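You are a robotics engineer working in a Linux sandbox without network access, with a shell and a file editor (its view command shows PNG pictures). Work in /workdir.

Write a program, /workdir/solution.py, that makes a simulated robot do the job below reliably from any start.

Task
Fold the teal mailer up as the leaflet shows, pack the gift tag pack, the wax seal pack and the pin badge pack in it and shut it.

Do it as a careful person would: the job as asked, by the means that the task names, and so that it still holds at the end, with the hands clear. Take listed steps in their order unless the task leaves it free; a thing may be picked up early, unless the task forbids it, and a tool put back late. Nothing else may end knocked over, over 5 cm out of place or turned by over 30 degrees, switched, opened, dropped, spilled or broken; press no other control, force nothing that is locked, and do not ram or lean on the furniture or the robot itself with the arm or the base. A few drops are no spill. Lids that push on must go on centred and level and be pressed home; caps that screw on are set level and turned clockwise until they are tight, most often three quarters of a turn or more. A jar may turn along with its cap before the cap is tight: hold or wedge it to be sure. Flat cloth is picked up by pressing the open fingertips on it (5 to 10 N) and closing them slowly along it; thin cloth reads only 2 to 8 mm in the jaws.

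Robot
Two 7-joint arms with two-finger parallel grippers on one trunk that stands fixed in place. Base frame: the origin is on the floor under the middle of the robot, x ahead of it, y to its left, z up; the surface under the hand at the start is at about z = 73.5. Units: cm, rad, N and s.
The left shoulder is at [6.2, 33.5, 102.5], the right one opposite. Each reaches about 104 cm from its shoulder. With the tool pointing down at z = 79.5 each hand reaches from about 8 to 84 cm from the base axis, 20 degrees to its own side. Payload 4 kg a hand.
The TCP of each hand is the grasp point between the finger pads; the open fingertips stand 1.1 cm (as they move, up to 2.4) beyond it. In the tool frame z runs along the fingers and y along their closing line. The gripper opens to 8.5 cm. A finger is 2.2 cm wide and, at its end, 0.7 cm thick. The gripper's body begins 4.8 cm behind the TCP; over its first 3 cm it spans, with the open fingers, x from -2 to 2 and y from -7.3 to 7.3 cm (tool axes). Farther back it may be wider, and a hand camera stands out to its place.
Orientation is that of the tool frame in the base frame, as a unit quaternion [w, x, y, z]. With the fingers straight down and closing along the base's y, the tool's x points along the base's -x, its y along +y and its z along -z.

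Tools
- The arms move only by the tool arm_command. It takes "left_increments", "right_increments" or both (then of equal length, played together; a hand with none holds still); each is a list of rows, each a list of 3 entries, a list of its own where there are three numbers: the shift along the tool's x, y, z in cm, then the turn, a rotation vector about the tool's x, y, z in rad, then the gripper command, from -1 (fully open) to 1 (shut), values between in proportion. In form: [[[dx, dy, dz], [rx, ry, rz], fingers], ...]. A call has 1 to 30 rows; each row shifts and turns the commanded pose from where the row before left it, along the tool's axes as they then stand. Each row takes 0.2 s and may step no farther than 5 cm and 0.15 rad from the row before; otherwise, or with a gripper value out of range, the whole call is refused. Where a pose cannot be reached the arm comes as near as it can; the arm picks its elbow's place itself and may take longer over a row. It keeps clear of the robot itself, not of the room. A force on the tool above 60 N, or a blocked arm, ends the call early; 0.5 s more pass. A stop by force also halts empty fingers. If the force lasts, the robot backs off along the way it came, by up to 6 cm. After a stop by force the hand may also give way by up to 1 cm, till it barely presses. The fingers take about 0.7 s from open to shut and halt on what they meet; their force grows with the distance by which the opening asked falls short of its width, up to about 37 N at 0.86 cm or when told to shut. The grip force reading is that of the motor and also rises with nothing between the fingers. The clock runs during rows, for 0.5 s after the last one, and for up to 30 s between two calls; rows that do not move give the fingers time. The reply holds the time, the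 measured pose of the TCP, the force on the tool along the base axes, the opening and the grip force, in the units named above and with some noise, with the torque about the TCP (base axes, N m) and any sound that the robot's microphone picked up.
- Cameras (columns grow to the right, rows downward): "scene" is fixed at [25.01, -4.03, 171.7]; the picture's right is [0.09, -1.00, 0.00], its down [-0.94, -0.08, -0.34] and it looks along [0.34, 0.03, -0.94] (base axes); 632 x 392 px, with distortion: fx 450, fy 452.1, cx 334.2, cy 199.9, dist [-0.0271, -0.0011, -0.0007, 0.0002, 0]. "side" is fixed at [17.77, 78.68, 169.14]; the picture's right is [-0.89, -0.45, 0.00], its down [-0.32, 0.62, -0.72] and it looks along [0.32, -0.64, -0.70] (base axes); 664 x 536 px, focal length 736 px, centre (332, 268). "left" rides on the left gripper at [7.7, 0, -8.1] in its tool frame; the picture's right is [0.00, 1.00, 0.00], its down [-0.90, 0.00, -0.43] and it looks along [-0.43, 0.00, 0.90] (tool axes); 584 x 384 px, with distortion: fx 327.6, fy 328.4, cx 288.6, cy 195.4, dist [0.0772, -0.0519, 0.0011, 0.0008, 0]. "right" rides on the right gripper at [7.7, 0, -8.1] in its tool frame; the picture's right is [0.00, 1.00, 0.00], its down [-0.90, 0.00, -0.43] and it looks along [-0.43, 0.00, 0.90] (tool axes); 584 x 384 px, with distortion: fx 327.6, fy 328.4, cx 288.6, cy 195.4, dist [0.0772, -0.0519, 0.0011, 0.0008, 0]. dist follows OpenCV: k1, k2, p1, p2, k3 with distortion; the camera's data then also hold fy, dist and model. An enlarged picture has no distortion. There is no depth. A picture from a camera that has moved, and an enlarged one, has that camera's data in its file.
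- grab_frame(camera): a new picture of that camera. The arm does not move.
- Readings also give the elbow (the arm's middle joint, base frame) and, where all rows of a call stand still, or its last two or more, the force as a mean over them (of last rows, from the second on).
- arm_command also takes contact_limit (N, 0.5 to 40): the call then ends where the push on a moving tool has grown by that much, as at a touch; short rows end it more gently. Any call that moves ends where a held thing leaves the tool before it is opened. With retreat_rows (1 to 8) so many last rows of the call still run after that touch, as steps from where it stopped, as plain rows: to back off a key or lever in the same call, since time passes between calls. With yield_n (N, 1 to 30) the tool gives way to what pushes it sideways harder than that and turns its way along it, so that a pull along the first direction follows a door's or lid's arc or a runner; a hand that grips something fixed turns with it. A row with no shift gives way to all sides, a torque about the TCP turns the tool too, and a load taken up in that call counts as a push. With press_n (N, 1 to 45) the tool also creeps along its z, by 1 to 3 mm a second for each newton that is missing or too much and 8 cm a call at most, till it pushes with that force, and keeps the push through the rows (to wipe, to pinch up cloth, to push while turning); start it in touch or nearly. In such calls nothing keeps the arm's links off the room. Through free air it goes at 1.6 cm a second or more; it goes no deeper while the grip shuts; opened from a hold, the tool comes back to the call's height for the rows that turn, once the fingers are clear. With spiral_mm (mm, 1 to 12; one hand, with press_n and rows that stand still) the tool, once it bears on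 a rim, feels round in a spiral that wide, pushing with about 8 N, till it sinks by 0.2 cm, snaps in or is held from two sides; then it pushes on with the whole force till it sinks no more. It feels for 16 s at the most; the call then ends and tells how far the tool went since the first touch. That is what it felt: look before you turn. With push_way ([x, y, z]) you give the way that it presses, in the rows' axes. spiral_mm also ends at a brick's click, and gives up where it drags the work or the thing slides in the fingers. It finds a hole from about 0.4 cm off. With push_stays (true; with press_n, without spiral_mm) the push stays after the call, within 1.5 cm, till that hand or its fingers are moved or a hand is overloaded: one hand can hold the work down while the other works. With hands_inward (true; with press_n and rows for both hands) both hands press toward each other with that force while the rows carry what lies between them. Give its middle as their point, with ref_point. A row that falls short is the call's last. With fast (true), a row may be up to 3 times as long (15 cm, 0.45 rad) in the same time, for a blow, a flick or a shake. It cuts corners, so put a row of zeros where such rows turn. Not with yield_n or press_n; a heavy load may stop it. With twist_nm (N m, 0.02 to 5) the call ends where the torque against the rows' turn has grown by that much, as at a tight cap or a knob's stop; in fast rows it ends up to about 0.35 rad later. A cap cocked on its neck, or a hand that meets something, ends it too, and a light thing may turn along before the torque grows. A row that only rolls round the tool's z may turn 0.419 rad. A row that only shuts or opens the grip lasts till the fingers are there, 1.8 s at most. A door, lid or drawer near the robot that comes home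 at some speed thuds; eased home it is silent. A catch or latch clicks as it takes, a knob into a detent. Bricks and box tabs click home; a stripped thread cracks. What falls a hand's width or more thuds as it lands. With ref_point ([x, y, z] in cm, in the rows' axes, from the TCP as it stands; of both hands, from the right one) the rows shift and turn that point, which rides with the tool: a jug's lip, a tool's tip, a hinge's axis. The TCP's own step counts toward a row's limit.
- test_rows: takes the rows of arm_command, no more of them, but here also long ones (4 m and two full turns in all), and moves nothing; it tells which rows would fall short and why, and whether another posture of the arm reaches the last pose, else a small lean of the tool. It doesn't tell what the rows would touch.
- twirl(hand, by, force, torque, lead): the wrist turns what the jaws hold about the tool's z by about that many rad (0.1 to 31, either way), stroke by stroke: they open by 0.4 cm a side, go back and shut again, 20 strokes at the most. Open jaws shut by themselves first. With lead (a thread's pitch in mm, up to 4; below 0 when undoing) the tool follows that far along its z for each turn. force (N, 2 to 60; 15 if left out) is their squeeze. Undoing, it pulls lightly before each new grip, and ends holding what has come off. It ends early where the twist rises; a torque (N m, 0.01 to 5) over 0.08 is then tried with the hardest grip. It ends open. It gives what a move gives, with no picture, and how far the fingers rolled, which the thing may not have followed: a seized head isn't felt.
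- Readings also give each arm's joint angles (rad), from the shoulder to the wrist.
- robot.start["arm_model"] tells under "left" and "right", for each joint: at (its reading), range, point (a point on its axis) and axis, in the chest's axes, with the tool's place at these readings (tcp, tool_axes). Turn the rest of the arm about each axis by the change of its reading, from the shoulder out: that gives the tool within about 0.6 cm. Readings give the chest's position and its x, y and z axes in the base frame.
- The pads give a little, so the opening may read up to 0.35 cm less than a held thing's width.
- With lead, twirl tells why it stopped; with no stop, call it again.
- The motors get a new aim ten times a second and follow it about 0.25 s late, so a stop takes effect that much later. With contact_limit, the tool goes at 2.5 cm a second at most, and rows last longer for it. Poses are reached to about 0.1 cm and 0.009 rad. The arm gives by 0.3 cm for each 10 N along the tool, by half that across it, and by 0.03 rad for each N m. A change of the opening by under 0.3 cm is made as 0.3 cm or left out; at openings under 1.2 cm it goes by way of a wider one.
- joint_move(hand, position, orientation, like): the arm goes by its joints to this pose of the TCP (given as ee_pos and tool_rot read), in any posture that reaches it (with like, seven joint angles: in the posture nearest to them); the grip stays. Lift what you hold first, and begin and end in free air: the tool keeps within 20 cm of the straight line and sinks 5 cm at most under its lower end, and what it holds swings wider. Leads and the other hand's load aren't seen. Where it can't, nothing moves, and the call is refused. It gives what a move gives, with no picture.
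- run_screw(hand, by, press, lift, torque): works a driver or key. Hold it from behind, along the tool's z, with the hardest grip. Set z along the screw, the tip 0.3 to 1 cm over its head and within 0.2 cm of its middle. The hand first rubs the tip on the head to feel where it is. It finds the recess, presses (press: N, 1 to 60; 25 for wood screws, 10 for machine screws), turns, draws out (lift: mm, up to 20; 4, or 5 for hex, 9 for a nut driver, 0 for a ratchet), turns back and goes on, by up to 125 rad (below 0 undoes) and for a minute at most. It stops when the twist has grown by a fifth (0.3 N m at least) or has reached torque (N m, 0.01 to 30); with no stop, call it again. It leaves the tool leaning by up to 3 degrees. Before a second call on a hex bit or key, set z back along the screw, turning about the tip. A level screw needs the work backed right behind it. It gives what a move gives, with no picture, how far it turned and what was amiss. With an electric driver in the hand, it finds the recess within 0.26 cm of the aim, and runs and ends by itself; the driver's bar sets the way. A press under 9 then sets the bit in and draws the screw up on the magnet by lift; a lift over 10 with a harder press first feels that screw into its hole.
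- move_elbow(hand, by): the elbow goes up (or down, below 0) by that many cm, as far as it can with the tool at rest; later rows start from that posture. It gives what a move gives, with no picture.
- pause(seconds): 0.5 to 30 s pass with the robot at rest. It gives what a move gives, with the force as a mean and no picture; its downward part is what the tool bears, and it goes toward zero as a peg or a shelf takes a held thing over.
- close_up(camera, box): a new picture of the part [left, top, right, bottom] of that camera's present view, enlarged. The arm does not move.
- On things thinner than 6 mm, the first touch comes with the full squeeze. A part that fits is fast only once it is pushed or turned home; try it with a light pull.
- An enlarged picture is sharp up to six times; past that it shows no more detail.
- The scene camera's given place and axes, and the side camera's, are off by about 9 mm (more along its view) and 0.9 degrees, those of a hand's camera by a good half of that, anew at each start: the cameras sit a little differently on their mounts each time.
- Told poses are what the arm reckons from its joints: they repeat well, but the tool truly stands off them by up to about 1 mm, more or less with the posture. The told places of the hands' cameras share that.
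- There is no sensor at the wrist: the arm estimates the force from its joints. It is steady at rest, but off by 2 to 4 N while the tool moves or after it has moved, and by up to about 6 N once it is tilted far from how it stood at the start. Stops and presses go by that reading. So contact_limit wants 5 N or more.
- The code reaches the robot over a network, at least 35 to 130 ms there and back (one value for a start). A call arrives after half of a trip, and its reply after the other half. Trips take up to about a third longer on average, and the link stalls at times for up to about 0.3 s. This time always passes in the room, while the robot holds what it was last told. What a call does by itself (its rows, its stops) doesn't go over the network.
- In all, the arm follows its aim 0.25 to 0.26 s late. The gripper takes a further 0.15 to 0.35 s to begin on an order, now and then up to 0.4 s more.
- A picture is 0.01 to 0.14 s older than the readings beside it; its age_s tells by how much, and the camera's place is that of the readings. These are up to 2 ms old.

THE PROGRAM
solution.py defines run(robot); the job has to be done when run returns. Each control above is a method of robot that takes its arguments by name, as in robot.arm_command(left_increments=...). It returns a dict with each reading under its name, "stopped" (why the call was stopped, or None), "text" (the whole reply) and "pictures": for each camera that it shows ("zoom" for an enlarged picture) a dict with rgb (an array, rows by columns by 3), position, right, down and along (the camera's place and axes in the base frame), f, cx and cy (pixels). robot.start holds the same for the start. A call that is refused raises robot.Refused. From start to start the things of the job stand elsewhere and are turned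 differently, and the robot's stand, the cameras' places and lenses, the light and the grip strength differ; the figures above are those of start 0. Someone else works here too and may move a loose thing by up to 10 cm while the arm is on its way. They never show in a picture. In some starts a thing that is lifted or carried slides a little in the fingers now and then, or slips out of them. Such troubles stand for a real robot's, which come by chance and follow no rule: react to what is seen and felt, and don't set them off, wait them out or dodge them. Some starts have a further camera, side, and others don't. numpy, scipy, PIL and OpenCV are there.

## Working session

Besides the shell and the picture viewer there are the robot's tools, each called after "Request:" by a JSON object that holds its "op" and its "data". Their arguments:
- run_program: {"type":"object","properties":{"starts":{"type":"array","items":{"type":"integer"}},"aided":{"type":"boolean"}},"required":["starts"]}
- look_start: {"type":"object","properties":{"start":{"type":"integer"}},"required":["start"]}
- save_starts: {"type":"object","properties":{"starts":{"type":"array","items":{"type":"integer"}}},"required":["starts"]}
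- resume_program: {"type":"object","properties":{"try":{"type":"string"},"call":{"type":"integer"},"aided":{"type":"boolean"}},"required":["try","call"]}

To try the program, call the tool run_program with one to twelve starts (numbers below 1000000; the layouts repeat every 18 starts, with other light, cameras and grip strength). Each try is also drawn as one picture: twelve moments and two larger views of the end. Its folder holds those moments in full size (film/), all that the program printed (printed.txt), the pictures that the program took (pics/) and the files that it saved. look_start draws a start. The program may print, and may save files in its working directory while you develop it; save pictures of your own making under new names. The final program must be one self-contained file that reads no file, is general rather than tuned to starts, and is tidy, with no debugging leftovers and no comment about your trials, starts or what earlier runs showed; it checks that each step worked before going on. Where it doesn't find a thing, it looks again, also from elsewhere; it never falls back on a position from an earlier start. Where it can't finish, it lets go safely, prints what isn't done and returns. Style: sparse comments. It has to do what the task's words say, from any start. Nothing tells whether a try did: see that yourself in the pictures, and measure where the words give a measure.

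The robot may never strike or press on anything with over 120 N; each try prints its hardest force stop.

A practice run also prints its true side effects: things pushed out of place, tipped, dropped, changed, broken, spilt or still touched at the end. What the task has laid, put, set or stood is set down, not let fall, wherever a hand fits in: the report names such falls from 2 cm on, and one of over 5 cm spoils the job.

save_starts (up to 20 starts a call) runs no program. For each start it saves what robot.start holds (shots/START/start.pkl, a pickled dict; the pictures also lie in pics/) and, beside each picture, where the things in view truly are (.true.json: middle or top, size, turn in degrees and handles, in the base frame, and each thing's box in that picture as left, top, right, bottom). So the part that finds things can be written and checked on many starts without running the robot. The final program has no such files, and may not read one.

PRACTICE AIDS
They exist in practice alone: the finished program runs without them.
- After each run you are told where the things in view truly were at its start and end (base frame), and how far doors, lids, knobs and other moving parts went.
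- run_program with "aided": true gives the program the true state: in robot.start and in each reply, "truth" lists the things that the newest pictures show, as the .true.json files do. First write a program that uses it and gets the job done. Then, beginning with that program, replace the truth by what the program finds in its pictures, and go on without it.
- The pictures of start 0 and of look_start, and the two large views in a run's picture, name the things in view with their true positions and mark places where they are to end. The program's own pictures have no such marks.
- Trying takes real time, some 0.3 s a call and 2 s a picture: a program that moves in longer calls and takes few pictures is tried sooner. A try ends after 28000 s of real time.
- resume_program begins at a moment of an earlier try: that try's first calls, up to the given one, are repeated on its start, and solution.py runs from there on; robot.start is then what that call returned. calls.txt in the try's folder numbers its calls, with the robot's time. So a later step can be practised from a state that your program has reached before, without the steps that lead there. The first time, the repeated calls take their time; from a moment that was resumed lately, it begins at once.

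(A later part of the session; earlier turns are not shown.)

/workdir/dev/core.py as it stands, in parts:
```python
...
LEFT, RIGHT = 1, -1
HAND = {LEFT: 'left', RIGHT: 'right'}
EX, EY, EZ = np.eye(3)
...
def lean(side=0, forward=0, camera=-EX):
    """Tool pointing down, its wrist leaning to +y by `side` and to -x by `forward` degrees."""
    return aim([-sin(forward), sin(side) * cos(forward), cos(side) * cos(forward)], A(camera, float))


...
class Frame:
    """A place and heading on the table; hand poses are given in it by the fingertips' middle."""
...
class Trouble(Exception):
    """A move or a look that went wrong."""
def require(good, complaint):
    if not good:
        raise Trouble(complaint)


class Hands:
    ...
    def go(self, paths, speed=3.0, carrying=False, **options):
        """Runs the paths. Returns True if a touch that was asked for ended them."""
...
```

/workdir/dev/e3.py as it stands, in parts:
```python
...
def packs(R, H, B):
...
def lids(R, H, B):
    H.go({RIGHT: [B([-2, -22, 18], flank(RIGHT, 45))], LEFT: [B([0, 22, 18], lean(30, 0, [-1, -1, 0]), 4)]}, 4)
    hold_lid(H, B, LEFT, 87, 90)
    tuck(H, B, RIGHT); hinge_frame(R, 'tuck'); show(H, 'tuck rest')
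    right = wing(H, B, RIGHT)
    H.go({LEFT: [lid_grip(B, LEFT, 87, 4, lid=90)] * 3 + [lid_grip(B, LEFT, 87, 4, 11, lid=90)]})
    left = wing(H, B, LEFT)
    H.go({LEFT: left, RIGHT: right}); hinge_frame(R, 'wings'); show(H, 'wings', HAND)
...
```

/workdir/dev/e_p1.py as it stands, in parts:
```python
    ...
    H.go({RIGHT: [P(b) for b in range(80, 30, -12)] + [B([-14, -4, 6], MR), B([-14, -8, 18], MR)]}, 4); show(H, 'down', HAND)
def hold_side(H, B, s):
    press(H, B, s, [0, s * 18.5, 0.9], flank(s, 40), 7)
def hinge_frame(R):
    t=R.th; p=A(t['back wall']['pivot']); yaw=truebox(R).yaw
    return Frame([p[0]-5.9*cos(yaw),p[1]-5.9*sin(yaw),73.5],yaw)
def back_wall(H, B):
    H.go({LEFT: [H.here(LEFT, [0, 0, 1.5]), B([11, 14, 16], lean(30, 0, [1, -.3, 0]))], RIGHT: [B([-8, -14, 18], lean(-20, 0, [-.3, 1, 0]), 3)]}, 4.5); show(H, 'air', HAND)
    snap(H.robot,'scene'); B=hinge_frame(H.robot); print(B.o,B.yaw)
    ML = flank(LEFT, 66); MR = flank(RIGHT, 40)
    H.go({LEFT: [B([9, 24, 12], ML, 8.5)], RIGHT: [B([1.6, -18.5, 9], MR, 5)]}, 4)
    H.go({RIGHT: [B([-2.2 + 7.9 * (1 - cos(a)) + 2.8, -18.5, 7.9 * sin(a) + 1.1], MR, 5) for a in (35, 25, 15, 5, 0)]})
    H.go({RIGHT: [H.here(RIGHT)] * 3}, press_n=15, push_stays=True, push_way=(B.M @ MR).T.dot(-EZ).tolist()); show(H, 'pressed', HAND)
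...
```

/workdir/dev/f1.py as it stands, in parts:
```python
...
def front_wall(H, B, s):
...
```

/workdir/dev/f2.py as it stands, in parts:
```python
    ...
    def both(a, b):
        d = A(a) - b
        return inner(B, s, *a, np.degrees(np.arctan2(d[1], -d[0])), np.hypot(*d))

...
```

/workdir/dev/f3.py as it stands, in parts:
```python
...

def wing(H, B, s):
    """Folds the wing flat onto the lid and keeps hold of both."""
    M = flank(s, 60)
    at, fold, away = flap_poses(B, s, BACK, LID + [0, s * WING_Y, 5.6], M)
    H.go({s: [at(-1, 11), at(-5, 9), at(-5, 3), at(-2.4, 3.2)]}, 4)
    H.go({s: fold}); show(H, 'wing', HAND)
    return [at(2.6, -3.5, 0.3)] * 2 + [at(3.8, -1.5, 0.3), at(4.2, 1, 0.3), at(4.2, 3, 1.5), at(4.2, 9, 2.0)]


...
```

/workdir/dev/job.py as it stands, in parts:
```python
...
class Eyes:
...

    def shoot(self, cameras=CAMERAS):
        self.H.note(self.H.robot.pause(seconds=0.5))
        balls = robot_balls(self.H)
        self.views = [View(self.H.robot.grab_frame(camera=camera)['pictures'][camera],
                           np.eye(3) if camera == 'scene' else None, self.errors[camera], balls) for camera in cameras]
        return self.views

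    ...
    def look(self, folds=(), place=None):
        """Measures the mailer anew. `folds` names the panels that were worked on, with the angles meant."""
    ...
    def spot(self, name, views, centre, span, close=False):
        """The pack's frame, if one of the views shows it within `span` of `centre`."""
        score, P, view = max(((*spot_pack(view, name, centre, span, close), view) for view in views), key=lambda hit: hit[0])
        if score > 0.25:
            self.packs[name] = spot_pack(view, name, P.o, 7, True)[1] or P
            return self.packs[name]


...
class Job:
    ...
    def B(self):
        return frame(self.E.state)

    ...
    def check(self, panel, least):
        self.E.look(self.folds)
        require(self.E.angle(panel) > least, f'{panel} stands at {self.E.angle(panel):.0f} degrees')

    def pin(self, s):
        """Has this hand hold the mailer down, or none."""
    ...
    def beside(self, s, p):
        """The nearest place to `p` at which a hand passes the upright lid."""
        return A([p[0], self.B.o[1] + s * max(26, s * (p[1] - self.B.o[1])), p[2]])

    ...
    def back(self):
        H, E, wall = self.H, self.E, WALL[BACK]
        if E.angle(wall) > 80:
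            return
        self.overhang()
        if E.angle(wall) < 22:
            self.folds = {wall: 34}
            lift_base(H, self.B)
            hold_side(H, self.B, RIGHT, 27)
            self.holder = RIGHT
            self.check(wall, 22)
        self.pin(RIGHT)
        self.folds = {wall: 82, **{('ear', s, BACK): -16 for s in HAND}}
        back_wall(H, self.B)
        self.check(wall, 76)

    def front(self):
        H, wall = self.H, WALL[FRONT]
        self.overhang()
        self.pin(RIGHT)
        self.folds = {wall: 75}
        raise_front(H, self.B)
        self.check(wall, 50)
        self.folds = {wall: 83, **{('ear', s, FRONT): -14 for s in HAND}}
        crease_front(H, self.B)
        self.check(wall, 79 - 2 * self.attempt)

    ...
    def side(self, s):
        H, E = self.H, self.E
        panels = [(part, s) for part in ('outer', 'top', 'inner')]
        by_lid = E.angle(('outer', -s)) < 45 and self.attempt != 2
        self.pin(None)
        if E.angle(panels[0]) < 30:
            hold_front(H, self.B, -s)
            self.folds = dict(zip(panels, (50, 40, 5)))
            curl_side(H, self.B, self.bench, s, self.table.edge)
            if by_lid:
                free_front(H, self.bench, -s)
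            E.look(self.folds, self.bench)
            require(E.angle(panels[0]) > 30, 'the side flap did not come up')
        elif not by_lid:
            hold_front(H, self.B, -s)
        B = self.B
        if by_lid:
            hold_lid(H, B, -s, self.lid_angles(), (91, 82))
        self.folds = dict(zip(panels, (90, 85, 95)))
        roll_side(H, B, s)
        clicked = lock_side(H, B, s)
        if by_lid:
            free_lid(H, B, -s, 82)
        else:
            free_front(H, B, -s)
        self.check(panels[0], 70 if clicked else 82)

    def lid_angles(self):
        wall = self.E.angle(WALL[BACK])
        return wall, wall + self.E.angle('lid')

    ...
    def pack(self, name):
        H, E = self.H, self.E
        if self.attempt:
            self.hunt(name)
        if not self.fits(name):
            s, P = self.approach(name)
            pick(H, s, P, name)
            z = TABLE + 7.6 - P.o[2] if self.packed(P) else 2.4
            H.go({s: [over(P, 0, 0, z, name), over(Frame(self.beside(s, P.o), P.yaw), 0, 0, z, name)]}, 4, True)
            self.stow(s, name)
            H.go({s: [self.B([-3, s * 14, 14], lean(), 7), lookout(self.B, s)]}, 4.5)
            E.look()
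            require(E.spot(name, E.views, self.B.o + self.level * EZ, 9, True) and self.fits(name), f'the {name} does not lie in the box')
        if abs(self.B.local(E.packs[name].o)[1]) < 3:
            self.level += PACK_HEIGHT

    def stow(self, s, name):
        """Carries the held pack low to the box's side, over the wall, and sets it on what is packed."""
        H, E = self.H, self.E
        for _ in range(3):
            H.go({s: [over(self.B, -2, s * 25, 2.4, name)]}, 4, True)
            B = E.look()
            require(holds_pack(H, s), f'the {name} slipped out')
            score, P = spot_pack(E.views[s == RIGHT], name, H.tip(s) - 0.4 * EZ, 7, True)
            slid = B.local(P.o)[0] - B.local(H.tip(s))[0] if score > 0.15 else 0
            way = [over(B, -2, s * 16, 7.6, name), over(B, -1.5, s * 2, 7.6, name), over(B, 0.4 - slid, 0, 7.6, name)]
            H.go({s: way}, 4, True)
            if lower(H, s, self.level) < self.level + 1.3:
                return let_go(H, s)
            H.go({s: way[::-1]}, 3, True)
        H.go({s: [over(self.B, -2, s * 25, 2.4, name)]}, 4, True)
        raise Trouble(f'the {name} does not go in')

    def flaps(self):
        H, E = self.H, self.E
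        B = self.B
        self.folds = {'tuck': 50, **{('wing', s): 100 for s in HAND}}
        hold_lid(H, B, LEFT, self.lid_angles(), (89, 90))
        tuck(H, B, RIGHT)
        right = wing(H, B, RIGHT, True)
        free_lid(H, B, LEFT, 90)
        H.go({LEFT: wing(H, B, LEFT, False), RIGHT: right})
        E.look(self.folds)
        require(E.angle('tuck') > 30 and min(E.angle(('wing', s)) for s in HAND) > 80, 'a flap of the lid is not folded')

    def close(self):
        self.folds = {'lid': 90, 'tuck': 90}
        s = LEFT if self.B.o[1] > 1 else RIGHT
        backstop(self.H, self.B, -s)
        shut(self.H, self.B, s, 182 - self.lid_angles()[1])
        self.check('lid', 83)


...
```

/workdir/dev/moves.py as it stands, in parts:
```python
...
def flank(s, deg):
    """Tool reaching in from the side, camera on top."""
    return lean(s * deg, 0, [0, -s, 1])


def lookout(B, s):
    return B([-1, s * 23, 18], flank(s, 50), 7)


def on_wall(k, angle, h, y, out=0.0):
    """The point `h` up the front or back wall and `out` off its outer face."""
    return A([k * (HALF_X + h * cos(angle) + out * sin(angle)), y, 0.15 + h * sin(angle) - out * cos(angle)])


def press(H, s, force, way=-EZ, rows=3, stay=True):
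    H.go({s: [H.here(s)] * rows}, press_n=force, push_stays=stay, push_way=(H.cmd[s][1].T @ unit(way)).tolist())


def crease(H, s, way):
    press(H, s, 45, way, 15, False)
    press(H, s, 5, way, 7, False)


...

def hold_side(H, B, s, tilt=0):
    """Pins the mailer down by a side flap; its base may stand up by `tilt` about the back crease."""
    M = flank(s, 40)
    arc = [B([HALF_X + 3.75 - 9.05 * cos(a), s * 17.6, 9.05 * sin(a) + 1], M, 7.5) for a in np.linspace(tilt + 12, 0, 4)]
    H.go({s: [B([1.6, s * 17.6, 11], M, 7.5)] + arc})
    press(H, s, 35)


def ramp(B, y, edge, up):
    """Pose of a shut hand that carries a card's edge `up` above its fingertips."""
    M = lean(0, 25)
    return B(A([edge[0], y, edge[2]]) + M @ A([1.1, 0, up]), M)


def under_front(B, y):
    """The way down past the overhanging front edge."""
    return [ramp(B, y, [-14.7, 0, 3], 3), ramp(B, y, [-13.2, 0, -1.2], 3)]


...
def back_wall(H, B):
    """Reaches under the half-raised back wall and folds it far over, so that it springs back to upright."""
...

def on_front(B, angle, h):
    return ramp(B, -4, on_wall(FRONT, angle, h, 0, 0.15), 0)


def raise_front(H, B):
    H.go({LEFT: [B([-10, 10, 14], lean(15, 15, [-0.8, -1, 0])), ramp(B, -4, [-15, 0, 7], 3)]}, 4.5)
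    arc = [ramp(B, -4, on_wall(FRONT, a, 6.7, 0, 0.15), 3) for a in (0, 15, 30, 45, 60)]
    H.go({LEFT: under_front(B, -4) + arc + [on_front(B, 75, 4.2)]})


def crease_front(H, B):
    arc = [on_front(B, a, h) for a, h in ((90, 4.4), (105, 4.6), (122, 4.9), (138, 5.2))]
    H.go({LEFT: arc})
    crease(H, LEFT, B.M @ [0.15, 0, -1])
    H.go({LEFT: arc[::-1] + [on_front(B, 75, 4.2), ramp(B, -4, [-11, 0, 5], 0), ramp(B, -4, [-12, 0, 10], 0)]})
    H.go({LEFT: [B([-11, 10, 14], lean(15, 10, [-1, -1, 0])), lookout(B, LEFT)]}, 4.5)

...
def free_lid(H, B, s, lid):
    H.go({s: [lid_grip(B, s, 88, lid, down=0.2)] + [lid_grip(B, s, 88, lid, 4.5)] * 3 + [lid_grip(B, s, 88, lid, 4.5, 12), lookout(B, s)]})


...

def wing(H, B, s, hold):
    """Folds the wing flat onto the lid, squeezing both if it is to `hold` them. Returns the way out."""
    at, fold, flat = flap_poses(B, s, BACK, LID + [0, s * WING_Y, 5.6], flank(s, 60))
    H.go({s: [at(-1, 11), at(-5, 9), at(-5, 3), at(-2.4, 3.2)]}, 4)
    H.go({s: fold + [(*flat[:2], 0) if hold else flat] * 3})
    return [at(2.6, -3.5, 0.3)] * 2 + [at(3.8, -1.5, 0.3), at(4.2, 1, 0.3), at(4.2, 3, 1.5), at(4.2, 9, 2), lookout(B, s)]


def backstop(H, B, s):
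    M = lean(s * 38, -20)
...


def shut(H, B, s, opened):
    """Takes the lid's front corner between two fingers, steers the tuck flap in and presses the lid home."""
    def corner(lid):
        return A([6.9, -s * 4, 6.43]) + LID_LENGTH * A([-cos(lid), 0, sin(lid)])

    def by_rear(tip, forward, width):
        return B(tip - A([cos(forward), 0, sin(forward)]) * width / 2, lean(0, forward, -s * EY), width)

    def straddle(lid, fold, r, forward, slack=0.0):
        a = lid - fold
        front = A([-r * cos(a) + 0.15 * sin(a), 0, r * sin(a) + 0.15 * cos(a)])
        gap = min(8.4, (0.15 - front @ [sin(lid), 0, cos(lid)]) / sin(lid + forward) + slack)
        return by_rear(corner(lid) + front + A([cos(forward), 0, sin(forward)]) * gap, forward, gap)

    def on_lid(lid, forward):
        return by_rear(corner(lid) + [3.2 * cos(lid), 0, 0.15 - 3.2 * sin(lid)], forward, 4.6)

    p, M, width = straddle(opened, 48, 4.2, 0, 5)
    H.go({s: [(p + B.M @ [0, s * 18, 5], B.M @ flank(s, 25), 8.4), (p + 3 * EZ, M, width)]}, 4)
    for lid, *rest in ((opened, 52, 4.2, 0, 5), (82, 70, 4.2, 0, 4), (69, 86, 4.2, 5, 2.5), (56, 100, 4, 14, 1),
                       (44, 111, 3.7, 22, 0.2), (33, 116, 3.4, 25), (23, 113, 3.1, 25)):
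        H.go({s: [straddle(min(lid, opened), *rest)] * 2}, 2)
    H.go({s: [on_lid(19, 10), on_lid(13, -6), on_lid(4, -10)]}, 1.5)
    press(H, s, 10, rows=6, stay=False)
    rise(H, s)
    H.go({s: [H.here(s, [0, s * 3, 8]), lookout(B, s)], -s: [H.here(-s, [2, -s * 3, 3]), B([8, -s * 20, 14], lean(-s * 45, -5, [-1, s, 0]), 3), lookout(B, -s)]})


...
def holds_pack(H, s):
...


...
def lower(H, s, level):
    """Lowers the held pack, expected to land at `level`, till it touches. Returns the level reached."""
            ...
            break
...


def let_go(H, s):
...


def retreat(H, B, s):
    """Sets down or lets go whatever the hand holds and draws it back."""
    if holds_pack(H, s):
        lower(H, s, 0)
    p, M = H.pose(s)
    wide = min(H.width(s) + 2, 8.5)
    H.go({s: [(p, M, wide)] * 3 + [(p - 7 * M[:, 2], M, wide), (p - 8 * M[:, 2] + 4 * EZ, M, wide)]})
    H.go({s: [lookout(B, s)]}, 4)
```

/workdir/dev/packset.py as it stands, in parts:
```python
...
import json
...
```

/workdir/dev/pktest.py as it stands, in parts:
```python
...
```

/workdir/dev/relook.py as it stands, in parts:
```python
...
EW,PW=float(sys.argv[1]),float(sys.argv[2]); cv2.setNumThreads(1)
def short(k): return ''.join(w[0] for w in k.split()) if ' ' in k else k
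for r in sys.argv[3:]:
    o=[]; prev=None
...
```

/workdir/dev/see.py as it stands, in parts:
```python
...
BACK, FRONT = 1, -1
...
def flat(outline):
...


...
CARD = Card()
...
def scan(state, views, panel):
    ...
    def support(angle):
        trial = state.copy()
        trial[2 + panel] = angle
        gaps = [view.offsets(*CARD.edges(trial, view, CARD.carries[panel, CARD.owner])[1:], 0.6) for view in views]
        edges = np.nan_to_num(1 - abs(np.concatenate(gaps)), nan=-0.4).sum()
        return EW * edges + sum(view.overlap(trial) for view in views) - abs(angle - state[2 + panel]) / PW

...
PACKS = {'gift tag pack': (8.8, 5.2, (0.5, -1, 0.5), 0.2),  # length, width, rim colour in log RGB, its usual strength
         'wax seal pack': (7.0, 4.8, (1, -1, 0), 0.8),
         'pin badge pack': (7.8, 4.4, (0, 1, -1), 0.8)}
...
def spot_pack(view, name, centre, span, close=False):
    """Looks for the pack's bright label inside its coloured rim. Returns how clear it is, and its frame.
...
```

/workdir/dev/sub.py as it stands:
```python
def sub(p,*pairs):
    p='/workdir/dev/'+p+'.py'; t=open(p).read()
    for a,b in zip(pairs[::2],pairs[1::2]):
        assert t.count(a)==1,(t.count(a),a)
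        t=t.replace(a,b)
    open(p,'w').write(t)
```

```bash
cd /workdir; (python3 dev/relook.py .3 20 runs/023_start{0,2} > /tmp/p1 2>&1 & python3 dev/relook.py .3 20 runs/023_start{4,8,15} > /tmp/p2 2>&1; wait); cat /tmp/p1 /tmp/p2; cat dev/mock.py dev/m1.py dev/g.sh
```

```text
runs/023_start0 072 bw=35 | 081 bw=84(84) lbe=-15 rbe=-16(-15) | 087 fw=55(57) err[ 0.3  0.4 -0.9] | 096 fw=87(88) lfe=-25 rfe=-22(-25) | 103 lfe=91(91) | 110 lbe=95(90) | 122 rbe=90(88) | 129 rfe=91(90) | 143 row=42(44) rwt=39(37) riw=4(1) | 165 row=89(90) rwt=91(80) riw=96(99) | 175 low=41 lwt=34 liw=4(1) err[ 0.1 -0.5  0.1] | 197 low=90(90) lwt=90(80) liw=95(99) | 276 tf=50 llw=100(90) rlw=110(103) | 284 tf=50 llw=100(90) rlw=100(103) | 300 tf=55 llw=115(103) rlw=115(104) | 317 lid=115 tf=90 | 325 lid=82 tf=89 | 343 lid=115 tf=90 | 351 lid=38 tf=91 | 368 lid=115 tf=90 | 376 lid=115 tf=90 | 393 lid=115 tf=90 | 401 lid=86 tf=86 | 419 lid=115 tf=90
runs/023_start2 082 bw=34 | 091 bw=84(83) lbe=-15 rbe=-15(-14) | 112 fw=56(56) | 121 fw=86(86) lfe=-21 rfe=-17(-21) | 128 lfe=90(90) | 135 lbe=91(90) | 147 rbe=90(88) | 154 rfe=91(93) | 168 row=42(44) rwt=39(37) riw=3(1) | 192 row=90(90) rwt=91(80) riw=96(99) | 202 low=41 lwt=39 liw=4(1) err[ 0.3 -0.4  0.4] | 225 low=90(90) lwt=91(80) liw=96(99) | 304 tf=50 llw=100(89) rlw=100(103) | 321 lid=115 tf=90
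runs/023_start4 061 bw=35 | 070 bw=84(83) lbe=-15 rbe=-16(-15) | 077FAIL | 077 fw=2(14) err[-4.2  1.8 12.3] | 085 fw=-0 | 103FAIL | 103 fw=-0(39) err[-3.1  0.5  7. ] | 111 fw=15 | 129 fw=64(66) err[ 0.9  0.4 -2.4] | 138 fw=87(87) lfe=-21 rfe=-26(-24) | 145 lfe=90(89) | 152 lbe=95(89) | 164 rbe=91(90) | 171 rfe=90(91) | 185 row=44(44) rwt=35(34) riw=5(8) | 210 row=95(90) rwt=35(80) riw=95(99) | 220 low=43 lwt=39 liw=4(1) | 240 low=90(90) lwt=91(80) liw=96(99) | 319 tf=55 llw=115(89) rlw=100(103) | 336 lid=120 tf=90
runs/023_start8 077 bw=35 | 086 bw=84(84) lbe=-16 rbe=-16(-16) | 092 fw=56(60) | 101 fw=86(87) lfe=-21 rfe=-21(-24) | 108 lfe=91(91) | 115 lbe=90(89) | 127 rbe=90(89) | 134 rfe=90(90) | 148 row=42(44) rwt=38(36) riw=3(1) | 171 row=90(90) rwt=94(80) riw=94(99) | 181 low=41 lwt=38 liw=3(1) err[ 0.5 -0.1  0.7] | 203 low=90(90) lwt=91(81) liw=96(98) | 282 tf=50 llw=100(90) rlw=100(103) | 299 lid=85 tf=90
runs/023_start15 062 bw=35(35) | 071 bw=85(84) lbe=-16 rbe=-16(-17) | 077 fw=55(59) | 086 fw=86(87) lfe=-22 rfe=-21(-23) | 093 lfe=94(92) | 100 lbe=95(90) | 112 rbe=90(88) | 119 rfe=95(94) | 133 row=40(44) rwt=54(36) riw=-11(1) | 155 row=95(90) rwt=84(80) riw=104(99) | 165 low=44 lwt=40 liw=5(1) | 185 low=90(90) lwt=91(80) liw=96(99) | 264 tf=50 llw=100(89) rlw=110(103) | 281 lid=115 tf=90
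import sys,time,os; sys.path.insert(0,'/workdir/dev'); os.chdir('/tmp')
from sim import Sim
from data import shot
SIM=1
def load(*fs):
    for f in fs: exec(compile(open(f'/workdir/dev/{f}.py').read(),f,'exec'),globals())
load('core','see','moves','job')
_rep=Sim.reply
def reply(s,stopped=None):
    r=_rep(s,stopped); r['text']=''
    for h in('left','right'): r[h+'_gripper_force']=10 if s.width(h)-s.w[h]>.15 else 0
    return r
Sim.reply=reply
def fix(s,n,a):
    s.m.qpos_spring[s.m.joint(n).qposadr[0]]=np.radians(a); s.peak[s.J.index(n)]=np.radians(a/.58+14.5); s.tick(20)
def m_shoot(E,cameras=CAMERAS):
    E.H.note(E.H.robot.pause(seconds=.5)); E.views=list(VIEWS) if len(cameras)>1 else VIEWS[:1]; return E.views
def m_find(E,views): E.state=true_state(E.H.robot.now); return 1
def m_look(E,folds=(),place=None):
    for w in WALL.values():
        if w in folds and folds[w]>80: fix(SIMU,w,83)
    E.shoot(); E.state=true_state(E.H.robot.now); E.share=1; return frame(E.state)
def spot_pack(view,name,centre,span,close=False):
    b=SIMU.d.body(name); M=b.xmat.reshape(3,3); p=b.xpos*100
    if abs(p-centre)[:2].max()>span-3: return 0,None
    return 1,Frame([*p[:2],centre[2]],round(np.degrees(np.arctan2(M[1,0],M[0,0])))%180)
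Eyes.shoot,Eyes.find,Eyes.look=m_shoot,m_find,m_look
load('tap')
def setup(i,**k):
    global VIEWS,SIMU
    st,T=shot(i); m=T['teal mailer']
    class FH(Hands):
        def __init__(s,l): s.last=l
    balls=robot_balls(FH(st))
    VIEWS=[View(st['pictures'][c],np.eye(3) if c=='scene' else None,np.zeros(6),balls) for c in CAMERAS]
    box=(*m['centre'][:2],(m['yaw']+270)%360-180)
    edge=Table(VIEWS,np.r_[box,np.zeros(16)]).edge
    SIMU=Sim(box,{n:(*T[n]['centre'][:2],T[n]['yaw']) for n in PACKS},edge=edge,**k); return SIMU
exec(open('/workdir/dev/mock.py').read())
i=int(sys.argv[1]); s=setup(i); s.film(.1); t0=time.time()
if len(sys.argv)>2: STOP=sys.argv[2]
_i2=Job.insist
def ins(J,step,*a):
    t=s.d.time; r=_i2(J,step,*a); print('   ARMS',s.arms(t),'maxF',round(s.maxF)); s.maxF=0; return r
Job.insist=ins
run(s); print(time.time()-t0); s.save(f'/tmp/m{i}.pkl'); pickle.dump(s.frames,open(f'/tmp/m{i}f.pkl','wb'))
grep -E "ARMS|==|Trou|Not|edge|The|end |Error|line" $1 | cut -c1-170 | sed -E 's/ +/ /g; s/q6min//g; s/q7max//g; s/q4max//g' | grep -vE "short 0.[0-2]@.*short 0.[0-2]@" | grep -vE "^== (ear|survey)" | tr '\n' ';' ; echo
```

```bash
cd /workdir; cat > /tmp/e.py <<'E'
exec(open('dev/sub.py').read())
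sub('see','EW * edges','0.3 * edges','/ PW','/ 20')
sub('moves','''    return B([-1, s * 23, 18], flank(s, 50), 7)''','''    return B([-1, s * 23, 19], flank(s, 62), 7)''',
'''def hold_side(H, B, s, tilt=0):
    """Pins the mailer down by a side flap; its base may stand up by `tilt` about the back crease."""
    M = flank(s, 40)
''','''def hold_side(H, B, s):
    """Pins the mailer down by an outer side wall that still lies flat."""
    M = flank(s, 40)
    H.go({s: [B([1.6, s * 18, 11], M, 5.5), B([2, s * 14.6, 3], M, 5.5), B([2, s * 14.2, 1], M, 5.5)]})
    press(H, s, 35)


def hold_down(H, B, s, tilt):
    """Pins a side flap down clear of the back wall's sweep; the base may stand up by `tilt` about the back crease."""
    M = flank(s, 40)
''',
'''    return ramp(B, -4, on_wall(FRONT, angle, h, 0, 0.15), 0)


def raise_front(H, B):
    H.go({LEFT: [B([-10, 10, 14], lean(15, 15, [-0.8, -1, 0])), ramp(B, -4, [-15, 0, 7], 3)]}, 4.5)
    arc = [ramp(B, -4, on_wall(FRONT, a, 6.7, 0, 0.15), 3) for a in (0, 15, 30, 45, 60)]
    H.go({LEFT: under_front(B, -4) + arc + [on_front(B, 75, 4.2)]})


def crease_front(H, B):
    arc = [on_front(B, a, h) for a, h in ((90, 4.4), (105, 4.6), (122, 4.9), (138, 5.2))]
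    H.go({LEFT: arc})
    crease(H, LEFT, B.M @ [0.15, 0, -1])
    H.go({LEFT: arc[::-1] + [on_front(B, 75, 4.2), ramp(B, -4, [-11, 0, 5], 0), ramp(B, -4, [-12, 0, 10], 0)]})
''','''XXX    """Lifts the overhanging front wall and folds it far over."""
    def at(angle, h, up):
        return ramp(B, -5.5, on_wall(FRONT, angle, h, 0, 0.15), up)

    over = [at(a, h, 0) for a, h in ((75, 4.2), (90, 4.4), (105, 4.6), (122, 4.9), (138, 5.2))]
    H.go({LEFT: [B([-10, 10, 14], lean(15, 15, [-0.8, -1, 0])), ramp(B, -5.5, [-15, 0, 7], 3)] + under_front(B, -5.5)}, 4)
    H.go({LEFT: [at(a, 6.7, 3) for a in (0, 15, 30, 45, 60)] + over})
    crease(H, LEFT, B.M @ [0.15, 0, -1])
    H.go({LEFT: over[::-1] + [ramp(B, -5.5, [-11, 0, 5], 0), ramp(B, -4, [-12, 0, 10], 0)]})
''','def on_front(B, angle, h):\nXXX','def front_wall(H, B):\n',
'''def wing(H, B, s, hold):
    """Folds the wing flat onto the lid, squeezing both if it is to `hold` them. Returns the way out."""''','''def wing(H, B, s):
    """Folds the wing flat onto the lid and squeezes both. Returns the way out."""''',
'[(*flat[:2], 0) if hold else flat] * 3','[(*flat[:2], 0)] * 3',
'''    H.go({s: [(p + B.M @ [0, s * 18, 5], B.M @ flank(s, 25), 8.4), (p + 3 * EZ, M, width)]}, 4)
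    for lid, *rest in ((opened, 52, 4.2, 0, 5), (82, 70, 4.2, 0, 4), (69, 86, 4.2, 5, 2.5), (56, 100, 4, 14, 1),
                       (44, 111, 3.7, 22, 0.2), (33, 116, 3.4, 25), (23, 113, 3.1, 25)):
''','''    steering = ((opened, 52, 4.2, 0, 5), (82, 70, 4.2, 0, 4), (69, 86, 4.2, 5, 2.5), (56, 100, 4, 14, 1),
                (44, 111, 3.7, 22, 0.2), (33, 116, 3.4, 25), (23, 113, 3.1, 25))
    p, M, width = straddle(opened, 48, 4.2, 0, 5) if opened > 25 else on_lid(25, 10)
    H.go({s: [(p + B.M @ [0, s * 18, 5], B.M @ flank(s, 25), 8.4), (p + 3 * EZ, M, width)]}, 4)
    for lid, *rest in steering if opened > 25 else ():
''','''    p, M, width = straddle(opened, 48, 4.2, 0, 5)
    steering''','    steering')
sub('job','''        score, P, view = max(((*spot_pack(view, name, centre, span, close), view) for view in views), key=lambda hit: hit[0])
        if score > 0.25:
            self.packs[name] = spot_pack(view, name, P.o, 7, True)[1] or P
            return self.packs[name]
''','''        hits = [(*spot_pack(view, name, centre, span, close), view) for view in views]
        for score, P, view in sorted(hits, key=lambda hit: -hit[0]):
            if score > 0.25 and (close or all(spot_pack(view, other, P.o, 8)[0] < score for other in PACKS if other != name)):
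                self.packs[name] = spot_pack(view, name, P.o, 7, True)[1] or P
                return self.packs[name]
''','''    def shoot(self''','''    def assume(self, folds):
        self.state[[2 + CARD.names.index(panel) for panel in folds]] = list(folds.values())

    def shoot(self''',
'''            hold_side(H, self.B, RIGHT, 27)
            self.holder = RIGHT
            self.check(wall, 22)
        self.pin(RIGHT)
        self.folds = {wall: 82, **{('ear', s, BACK): -16 for s in HAND}}
        back_wall(H, self.B)
        self.check(wall, 76)
''','''            hold_down(H, self.B, RIGHT, 27)
            self.check(wall, 22)
        else:
            hold_down(H, self.B, RIGHT, 27)
        self.holder = RIGHT
        self.folds = {wall: 82, **{('ear', s, BACK): -16 for s in HAND}}
        back_wall(H, self.B)
        self.pin(None)
        self.check(wall, 76)
''','''        self.folds = {wall: 75}
        raise_front(H, self.B)
        self.check(wall, 50)
        self.folds = {wall: 83, **{('ear', s, FRONT): -14 for s in HAND}}
        crease_front(H, self.B)
''','''        self.folds = {wall: 86, **{('ear', s, FRONT): -22 for s in HAND}}
        front_wall(H, self.B)
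''','''        self.check(panels[0], 70 if clicked else 82)
''','''        self.check(panels[0], 70 if clicked else 82)
        E.assume(dict(zip(panels, (90, 82, 98))))
''','''            H.go({s: [over(P, 0, 0, z, name), over(Frame(self.beside(s, P.o), P.yaw), 0, 0, z, name)]}, 4, True)
            self.stow(s, name)
''','''            way = [over(P, 0, 0, z, name), over(Frame(self.beside(s, P.o), P.yaw), 0, 0, z, name), over(self.B, -2, s * 25, 2.4, name)]
            H.go({s: way}, 4, True)
            if not stow(H, E.look(), s, name, self.level):
                H.go({s: way[::-1]}, 4, True)
                raise Trouble(f'the {name} does not go in')
''','''        right = wing(H, B, RIGHT, True)
        free_lid(H, B, LEFT, 90)
        H.go({LEFT: wing(H, B, LEFT, False), RIGHT: right})''','''        right = wing(H, B, RIGHT)
        free_lid(H, B, LEFT, 90)
        H.go({LEFT: wing(H, B, LEFT), RIGHT: right})''','''        s = LEFT if self.B.o[1] > 1 else RIGHT
        backstop(self.H, self.B, -s)
        shut(self.H, self.B, s, 182 - self.lid_angles()[1])
        self.check('lid', 83)
''','''        s = LEFT if self.B.o[1] > 1 else RIGHT
        backstop(self.H, self.B, -s)
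        shut(self.H, self.B, s, 182 - self.lid_angles()[1])
        self.check('lid', 81)
''')
s=open('dev/job.py').read()
a=s.index('    def stow('); b=s.index('    def flaps(')
open('dev/job.py','w').write(s[:a]+s[b:])
sub('moves','''def retreat(''','''def stow(H, B, s, name, level):
    """Lifts the held pack over the side wall and sets it on what is packed, or else brings it back out."""
    way = [over(B, -2, s * 25, 2.4, name), over(B, -2, s * 16, 7.6, name), over(B, -1.5, s * 2, 7.6, name), over(B, 0.6, 0, 7.6, name)]
    require(holds_pack(H, s), f'the {name} slipped out')
    H.go({s: way}, 4, True)
    if lower(H, s, level) > level + 1.3:
        H.go({s: way[::-1]}, 3, True)
        return False
    let_go(H, s)
    return True


def retreat(''')
E
python3 /tmp/e.py; sed -i 's/^EW,PW=.*; cv2/cv2/; s/sys.argv\[3:\]/sys.argv[1:]/' dev/relook.py; (python3 dev/m1.py 4 > /tmp/m4.txt 2>&1 & python3 dev/m1.py 8 > /tmp/m8.txt 2>&1; wait); cut -c1-200 /tmp/m4.txt | grep -v spot; sh dev/g.sh /tmp/m8.txt
```

```text
== survey  #0 t=0
find #3 t=6 [ 56.6   4.8 -16. ] 1.00 err[0. 0. 0.]
find #5 t=10 [ 56.6   4.8 -16. ] 1.00 err[0. 0. 0.] [0. 0. 0. 0. 0. 0.] [0. 0. 0. 0. 0. 0.] [0. 0. 0. 0. 0. 0.]
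edge 42.875 stretch (np.float64(-27.0), np.float64(44.5)) goal [50.5  9. ]
   ARMS l: short 0.0@0.8 q6min 1.31 q7max 2.64 q4max 1.54; r: short 0.0@6.8 q6min 1.17 q7max 2.48 q4max 1.54; arm gap 45.0@0.2 maxF 0
== arrange  #5 t=10
look #16 t=31 [ 56.6   4.8 -16. ] 1.00  err[0. 0. 0.] 
look #23 t=43 [50.9  9.  -3. ] 1.00  err[0. 0. 0.] 
look #30 t=52 [50.3  9.   0. ] 1.00  err[0. 0. 0.] 
   ARMS l: short 0.0@33.0 q6min 0.66 q7max 2.71 q4max 1.84; r: short 0.0@19.6 q6min -0.32 q7max 2.86 q4max 1.68; arm gap 28.0@46.4 maxF 28
== back  #30 t=52
look #40 t=73 [50.1  9.1 -1. ] 1.00 bw=33(33) err[0. 0. 0.] 
look #48 t=92 [48.8  9.2  3. ] 1.00 bw=84(84) lbe=-40(-40) rbe=-47(-47) err[0. 0. 0.] 
   ARMS l: short 0.0@75.8 q6min 0.68 q7max 2.51 q4max 1.83; r: short 0.0@71.2 q6min 0.39 q7max 2.45 q4max 1.89; arm gap 24.8@62.4 maxF 50
== front  #48 t=92
look #57 t=115 [49.6  9.3 -1. ] 1.00 fw=85(85) lfe=-47(-47) rfe=-46(-46) err[0. 0. 0.] 
   ARMS l: short 0.0@105.8 q6min -0.09 q7max 2.52 q4max 2.38; r: short 0.0@93.0 q6min 0.63 q7max 2.44 q4max 1.89; arm gap 18.1@104.8 maxF 55
== ear (1, -1) #57 t=115
look #61 t=124 [49.4  9.3 -1. ] 1.00 lfe=94(94) err[0. 0. 0.] 
   ARMS l: short 0.0@117.4 q6min 0.33 q7max 2.40 q4max 2.24; r: short 0.0@123.2 q6min 0.63 q7max 2.36 q4max 1.76; arm gap 32.9@121.0 maxF 39
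== ear (1, 1) #61 t=124
look #65 t=132 [49.3  9.3 -1. ] 1.00 lbe=94(94) err[0. 0. 0.] 
   ARMS l: short 0.0@128.0 q6min 0.45 q7max 2.64 q4max 1.83; r: short 0.0@128.4 q6min 0.62 q7max 2.37 q4max 1.77; arm gap 36.3@129.2 maxF 40
== ear (-1, 1) #65 t=132
look #73 t=146 [49.   9.6 -2. ] 1.00 rbe=94(94) err[0. 0. 0.] 
   ARMS l: short 0.0@132.4 q6min 0.75 q7max 2.37 q4max 1.76; r: short 0.3@140.8 q6min 0.63 q7max 3.05 q4max 2.01; arm gap 36.5@143.2 maxF 45
== ear (-1, -1) #73 t=146
look #77 t=154 [49.   9.5 -2. ] 1.00 rfe=94(94) err[0. 0. 0.] 
   ARMS l: short 0.0@149.2 q6min 0.76 q7max 2.37 q4max 1.75; r: short 0.0@148.6 q6min 0.45 q7max 2.56 q4max 2.14; arm gap 32.6@151.6 maxF 40
== side (-1,) #77 t=154
look #87 t=174 [50.5  9.1  0. ] 1.00 row=39(39) rwt=30(30) riw=20(20) err[0. 0. 0.] 
look #107 t=205 [50.6  9.2  0. ] 1.00 row=89(89) rwt=91(91) riw=89(89) err[0. 0. 0.] 
   ARMS l: short 0.0@159.6 q6min 0.47 q7max 2.51 q4max 2.08; r: short 0.0@162.4 q6min 0.01 q7max 2.63 q4max 2.25; arm gap 22.7@168.0 maxF 36
== side (1,) #107 t=205
look #114 t=220 [50.5  8.9  0. ] 1.00 low=38(38) lwt=30(30) liw=21(21) err[0. 0. 0.] 
look #130 t=244 [50.5  8.9  0. ] 1.00 low=89(89) lwt=85(85) liw=95(95) err[0. 0. 0.] 
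   ARMS l: short 0.0@224.2 q6min 0.21 q7max 2.75 q4max 2.07; r: short 0.0@208.4 q6min 0.39 q7max 2.53 q4max 1.96; arm gap 16.3@232.4 maxF 5
== pack ('gift tag pack',) #130 t=244
look #137 t=256 [50.5  8.9  0. ] 1.00  err[0. 0. 0.] 
  #140 stow.lower  the force on the tool changed by as much as was asked / 
look #143 t=270 [50.5  8.9  0. ] 1.00  err[0. 0. 0.] 
   ARMS l: short 0.0@255.2 q6min 0.67 q7max 2.57 q4max 1.90; r: short 0.0@244.4 q6min 1.07 q7max 2.50 q4max 1.85; arm gap 31.6@259.2 maxF 6
== pack ('wax seal pack',) #143 t=270
look #150 t=280 [50.5  8.9  0. ] 1.00  err[0. 0. 0.] 
  #153 stow.lower  the force on the tool changed by as much as was asked / 
look #156 t=293 [50.5  8.9  0. ] 1.00  err[0. 0. 0.] 
   ARMS l: short 0.0@270.0 q6min 1.37 q7max 2.40 q4max 1.59; r: short 0.0@279.6 q6min 0.67 q7max 2.46 q4max 1.84; arm gap 31.6@288.6 maxF 6
== pack ('pin badge pack',) #156 t=293
look #163 t=304 [50.5  8.9  0. ] 1.00  err[0. 0. 0.] 
  #166 stow.lower  the force on the tool changed by as much as was asked / 
look #169 t=316 [50.5  8.9  0. ] 1.00  err[0. 0. 0.] 
   ARMS l: short 0.0@298.0 q6min 1.39 q7max 2.40 q4max 1.59; r: short 0.0@303.2 q6min 0.68 q7max 2.45 q4max 1.84; arm gap 31.5@307.2 maxF 6
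== flaps  #169 t=316
look #182 t=345 [50.3  9.1  0. ] 1.00 tf=47(47) llw=95(95) rlw=95(95) err[0. 0. 0.] 
   ARMS l: short 0.0@338.0 q6min 1.09 q7max 2.46 q4max 1.64; r: short 0.0@323.8 q6min 0.95 q7max 2.50 q4max 1.85; arm gap 28.7@342.2 maxF 33
== close  #182 t=345
look #196 t=368 [50.6  9.   0. ] 1.00 lid=95(95) tf=82(82) err[0. 0. 0.] 
   ARMS l: short 0.0@359.4 q6min 0.31 q7max 2.44 q4max 2.00; r: short 0.0@347.8 q6min 0.88 q7max 2.88 q4max 1.85; arm gap 15.4@362.8 maxF 12
The mailer is folded, packed and shut.
end 368.4 [50.6,9.0,0] bw=87 fw=82 lbe=90 lfe=90 liw=93 llw=95 low=89 lwt=86 lid=95 rbe=90 rfe=90 riw=90 rlw=95 row=89 rwt=89 tf=82
70.52336835861206
edge 35.125 stretch (np.float64(-37.5), np.float64(35.0)) goal [44.12 -1.5 ];== arrange #5 t=10;== back #32 t=49;== front #50 t=89;== side (-1,) #79 t=151;== side (1,) #109 t=202;== pack ('gift tag pack',) #132 t=242;== pack ('wax seal pack',) #145 t=266;== pack ('pin badge pack',) #158 t=290;== flaps #171 t=313;== close #184 t=342;The mailer is folded, packed and shut.;end 365.5 [46.1,-1.5,0] bw=87 fw=82 lbe=90 lfe=90 liw=93 llw=95 low=89 lwt=86 lid=96 rbe=90 rfe=90 riw=90 rlw=95 row=89 rwt=89 tf=82;
```

```bash
cd /workdir; ./B tap
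```

```text
1364 solution.py
```

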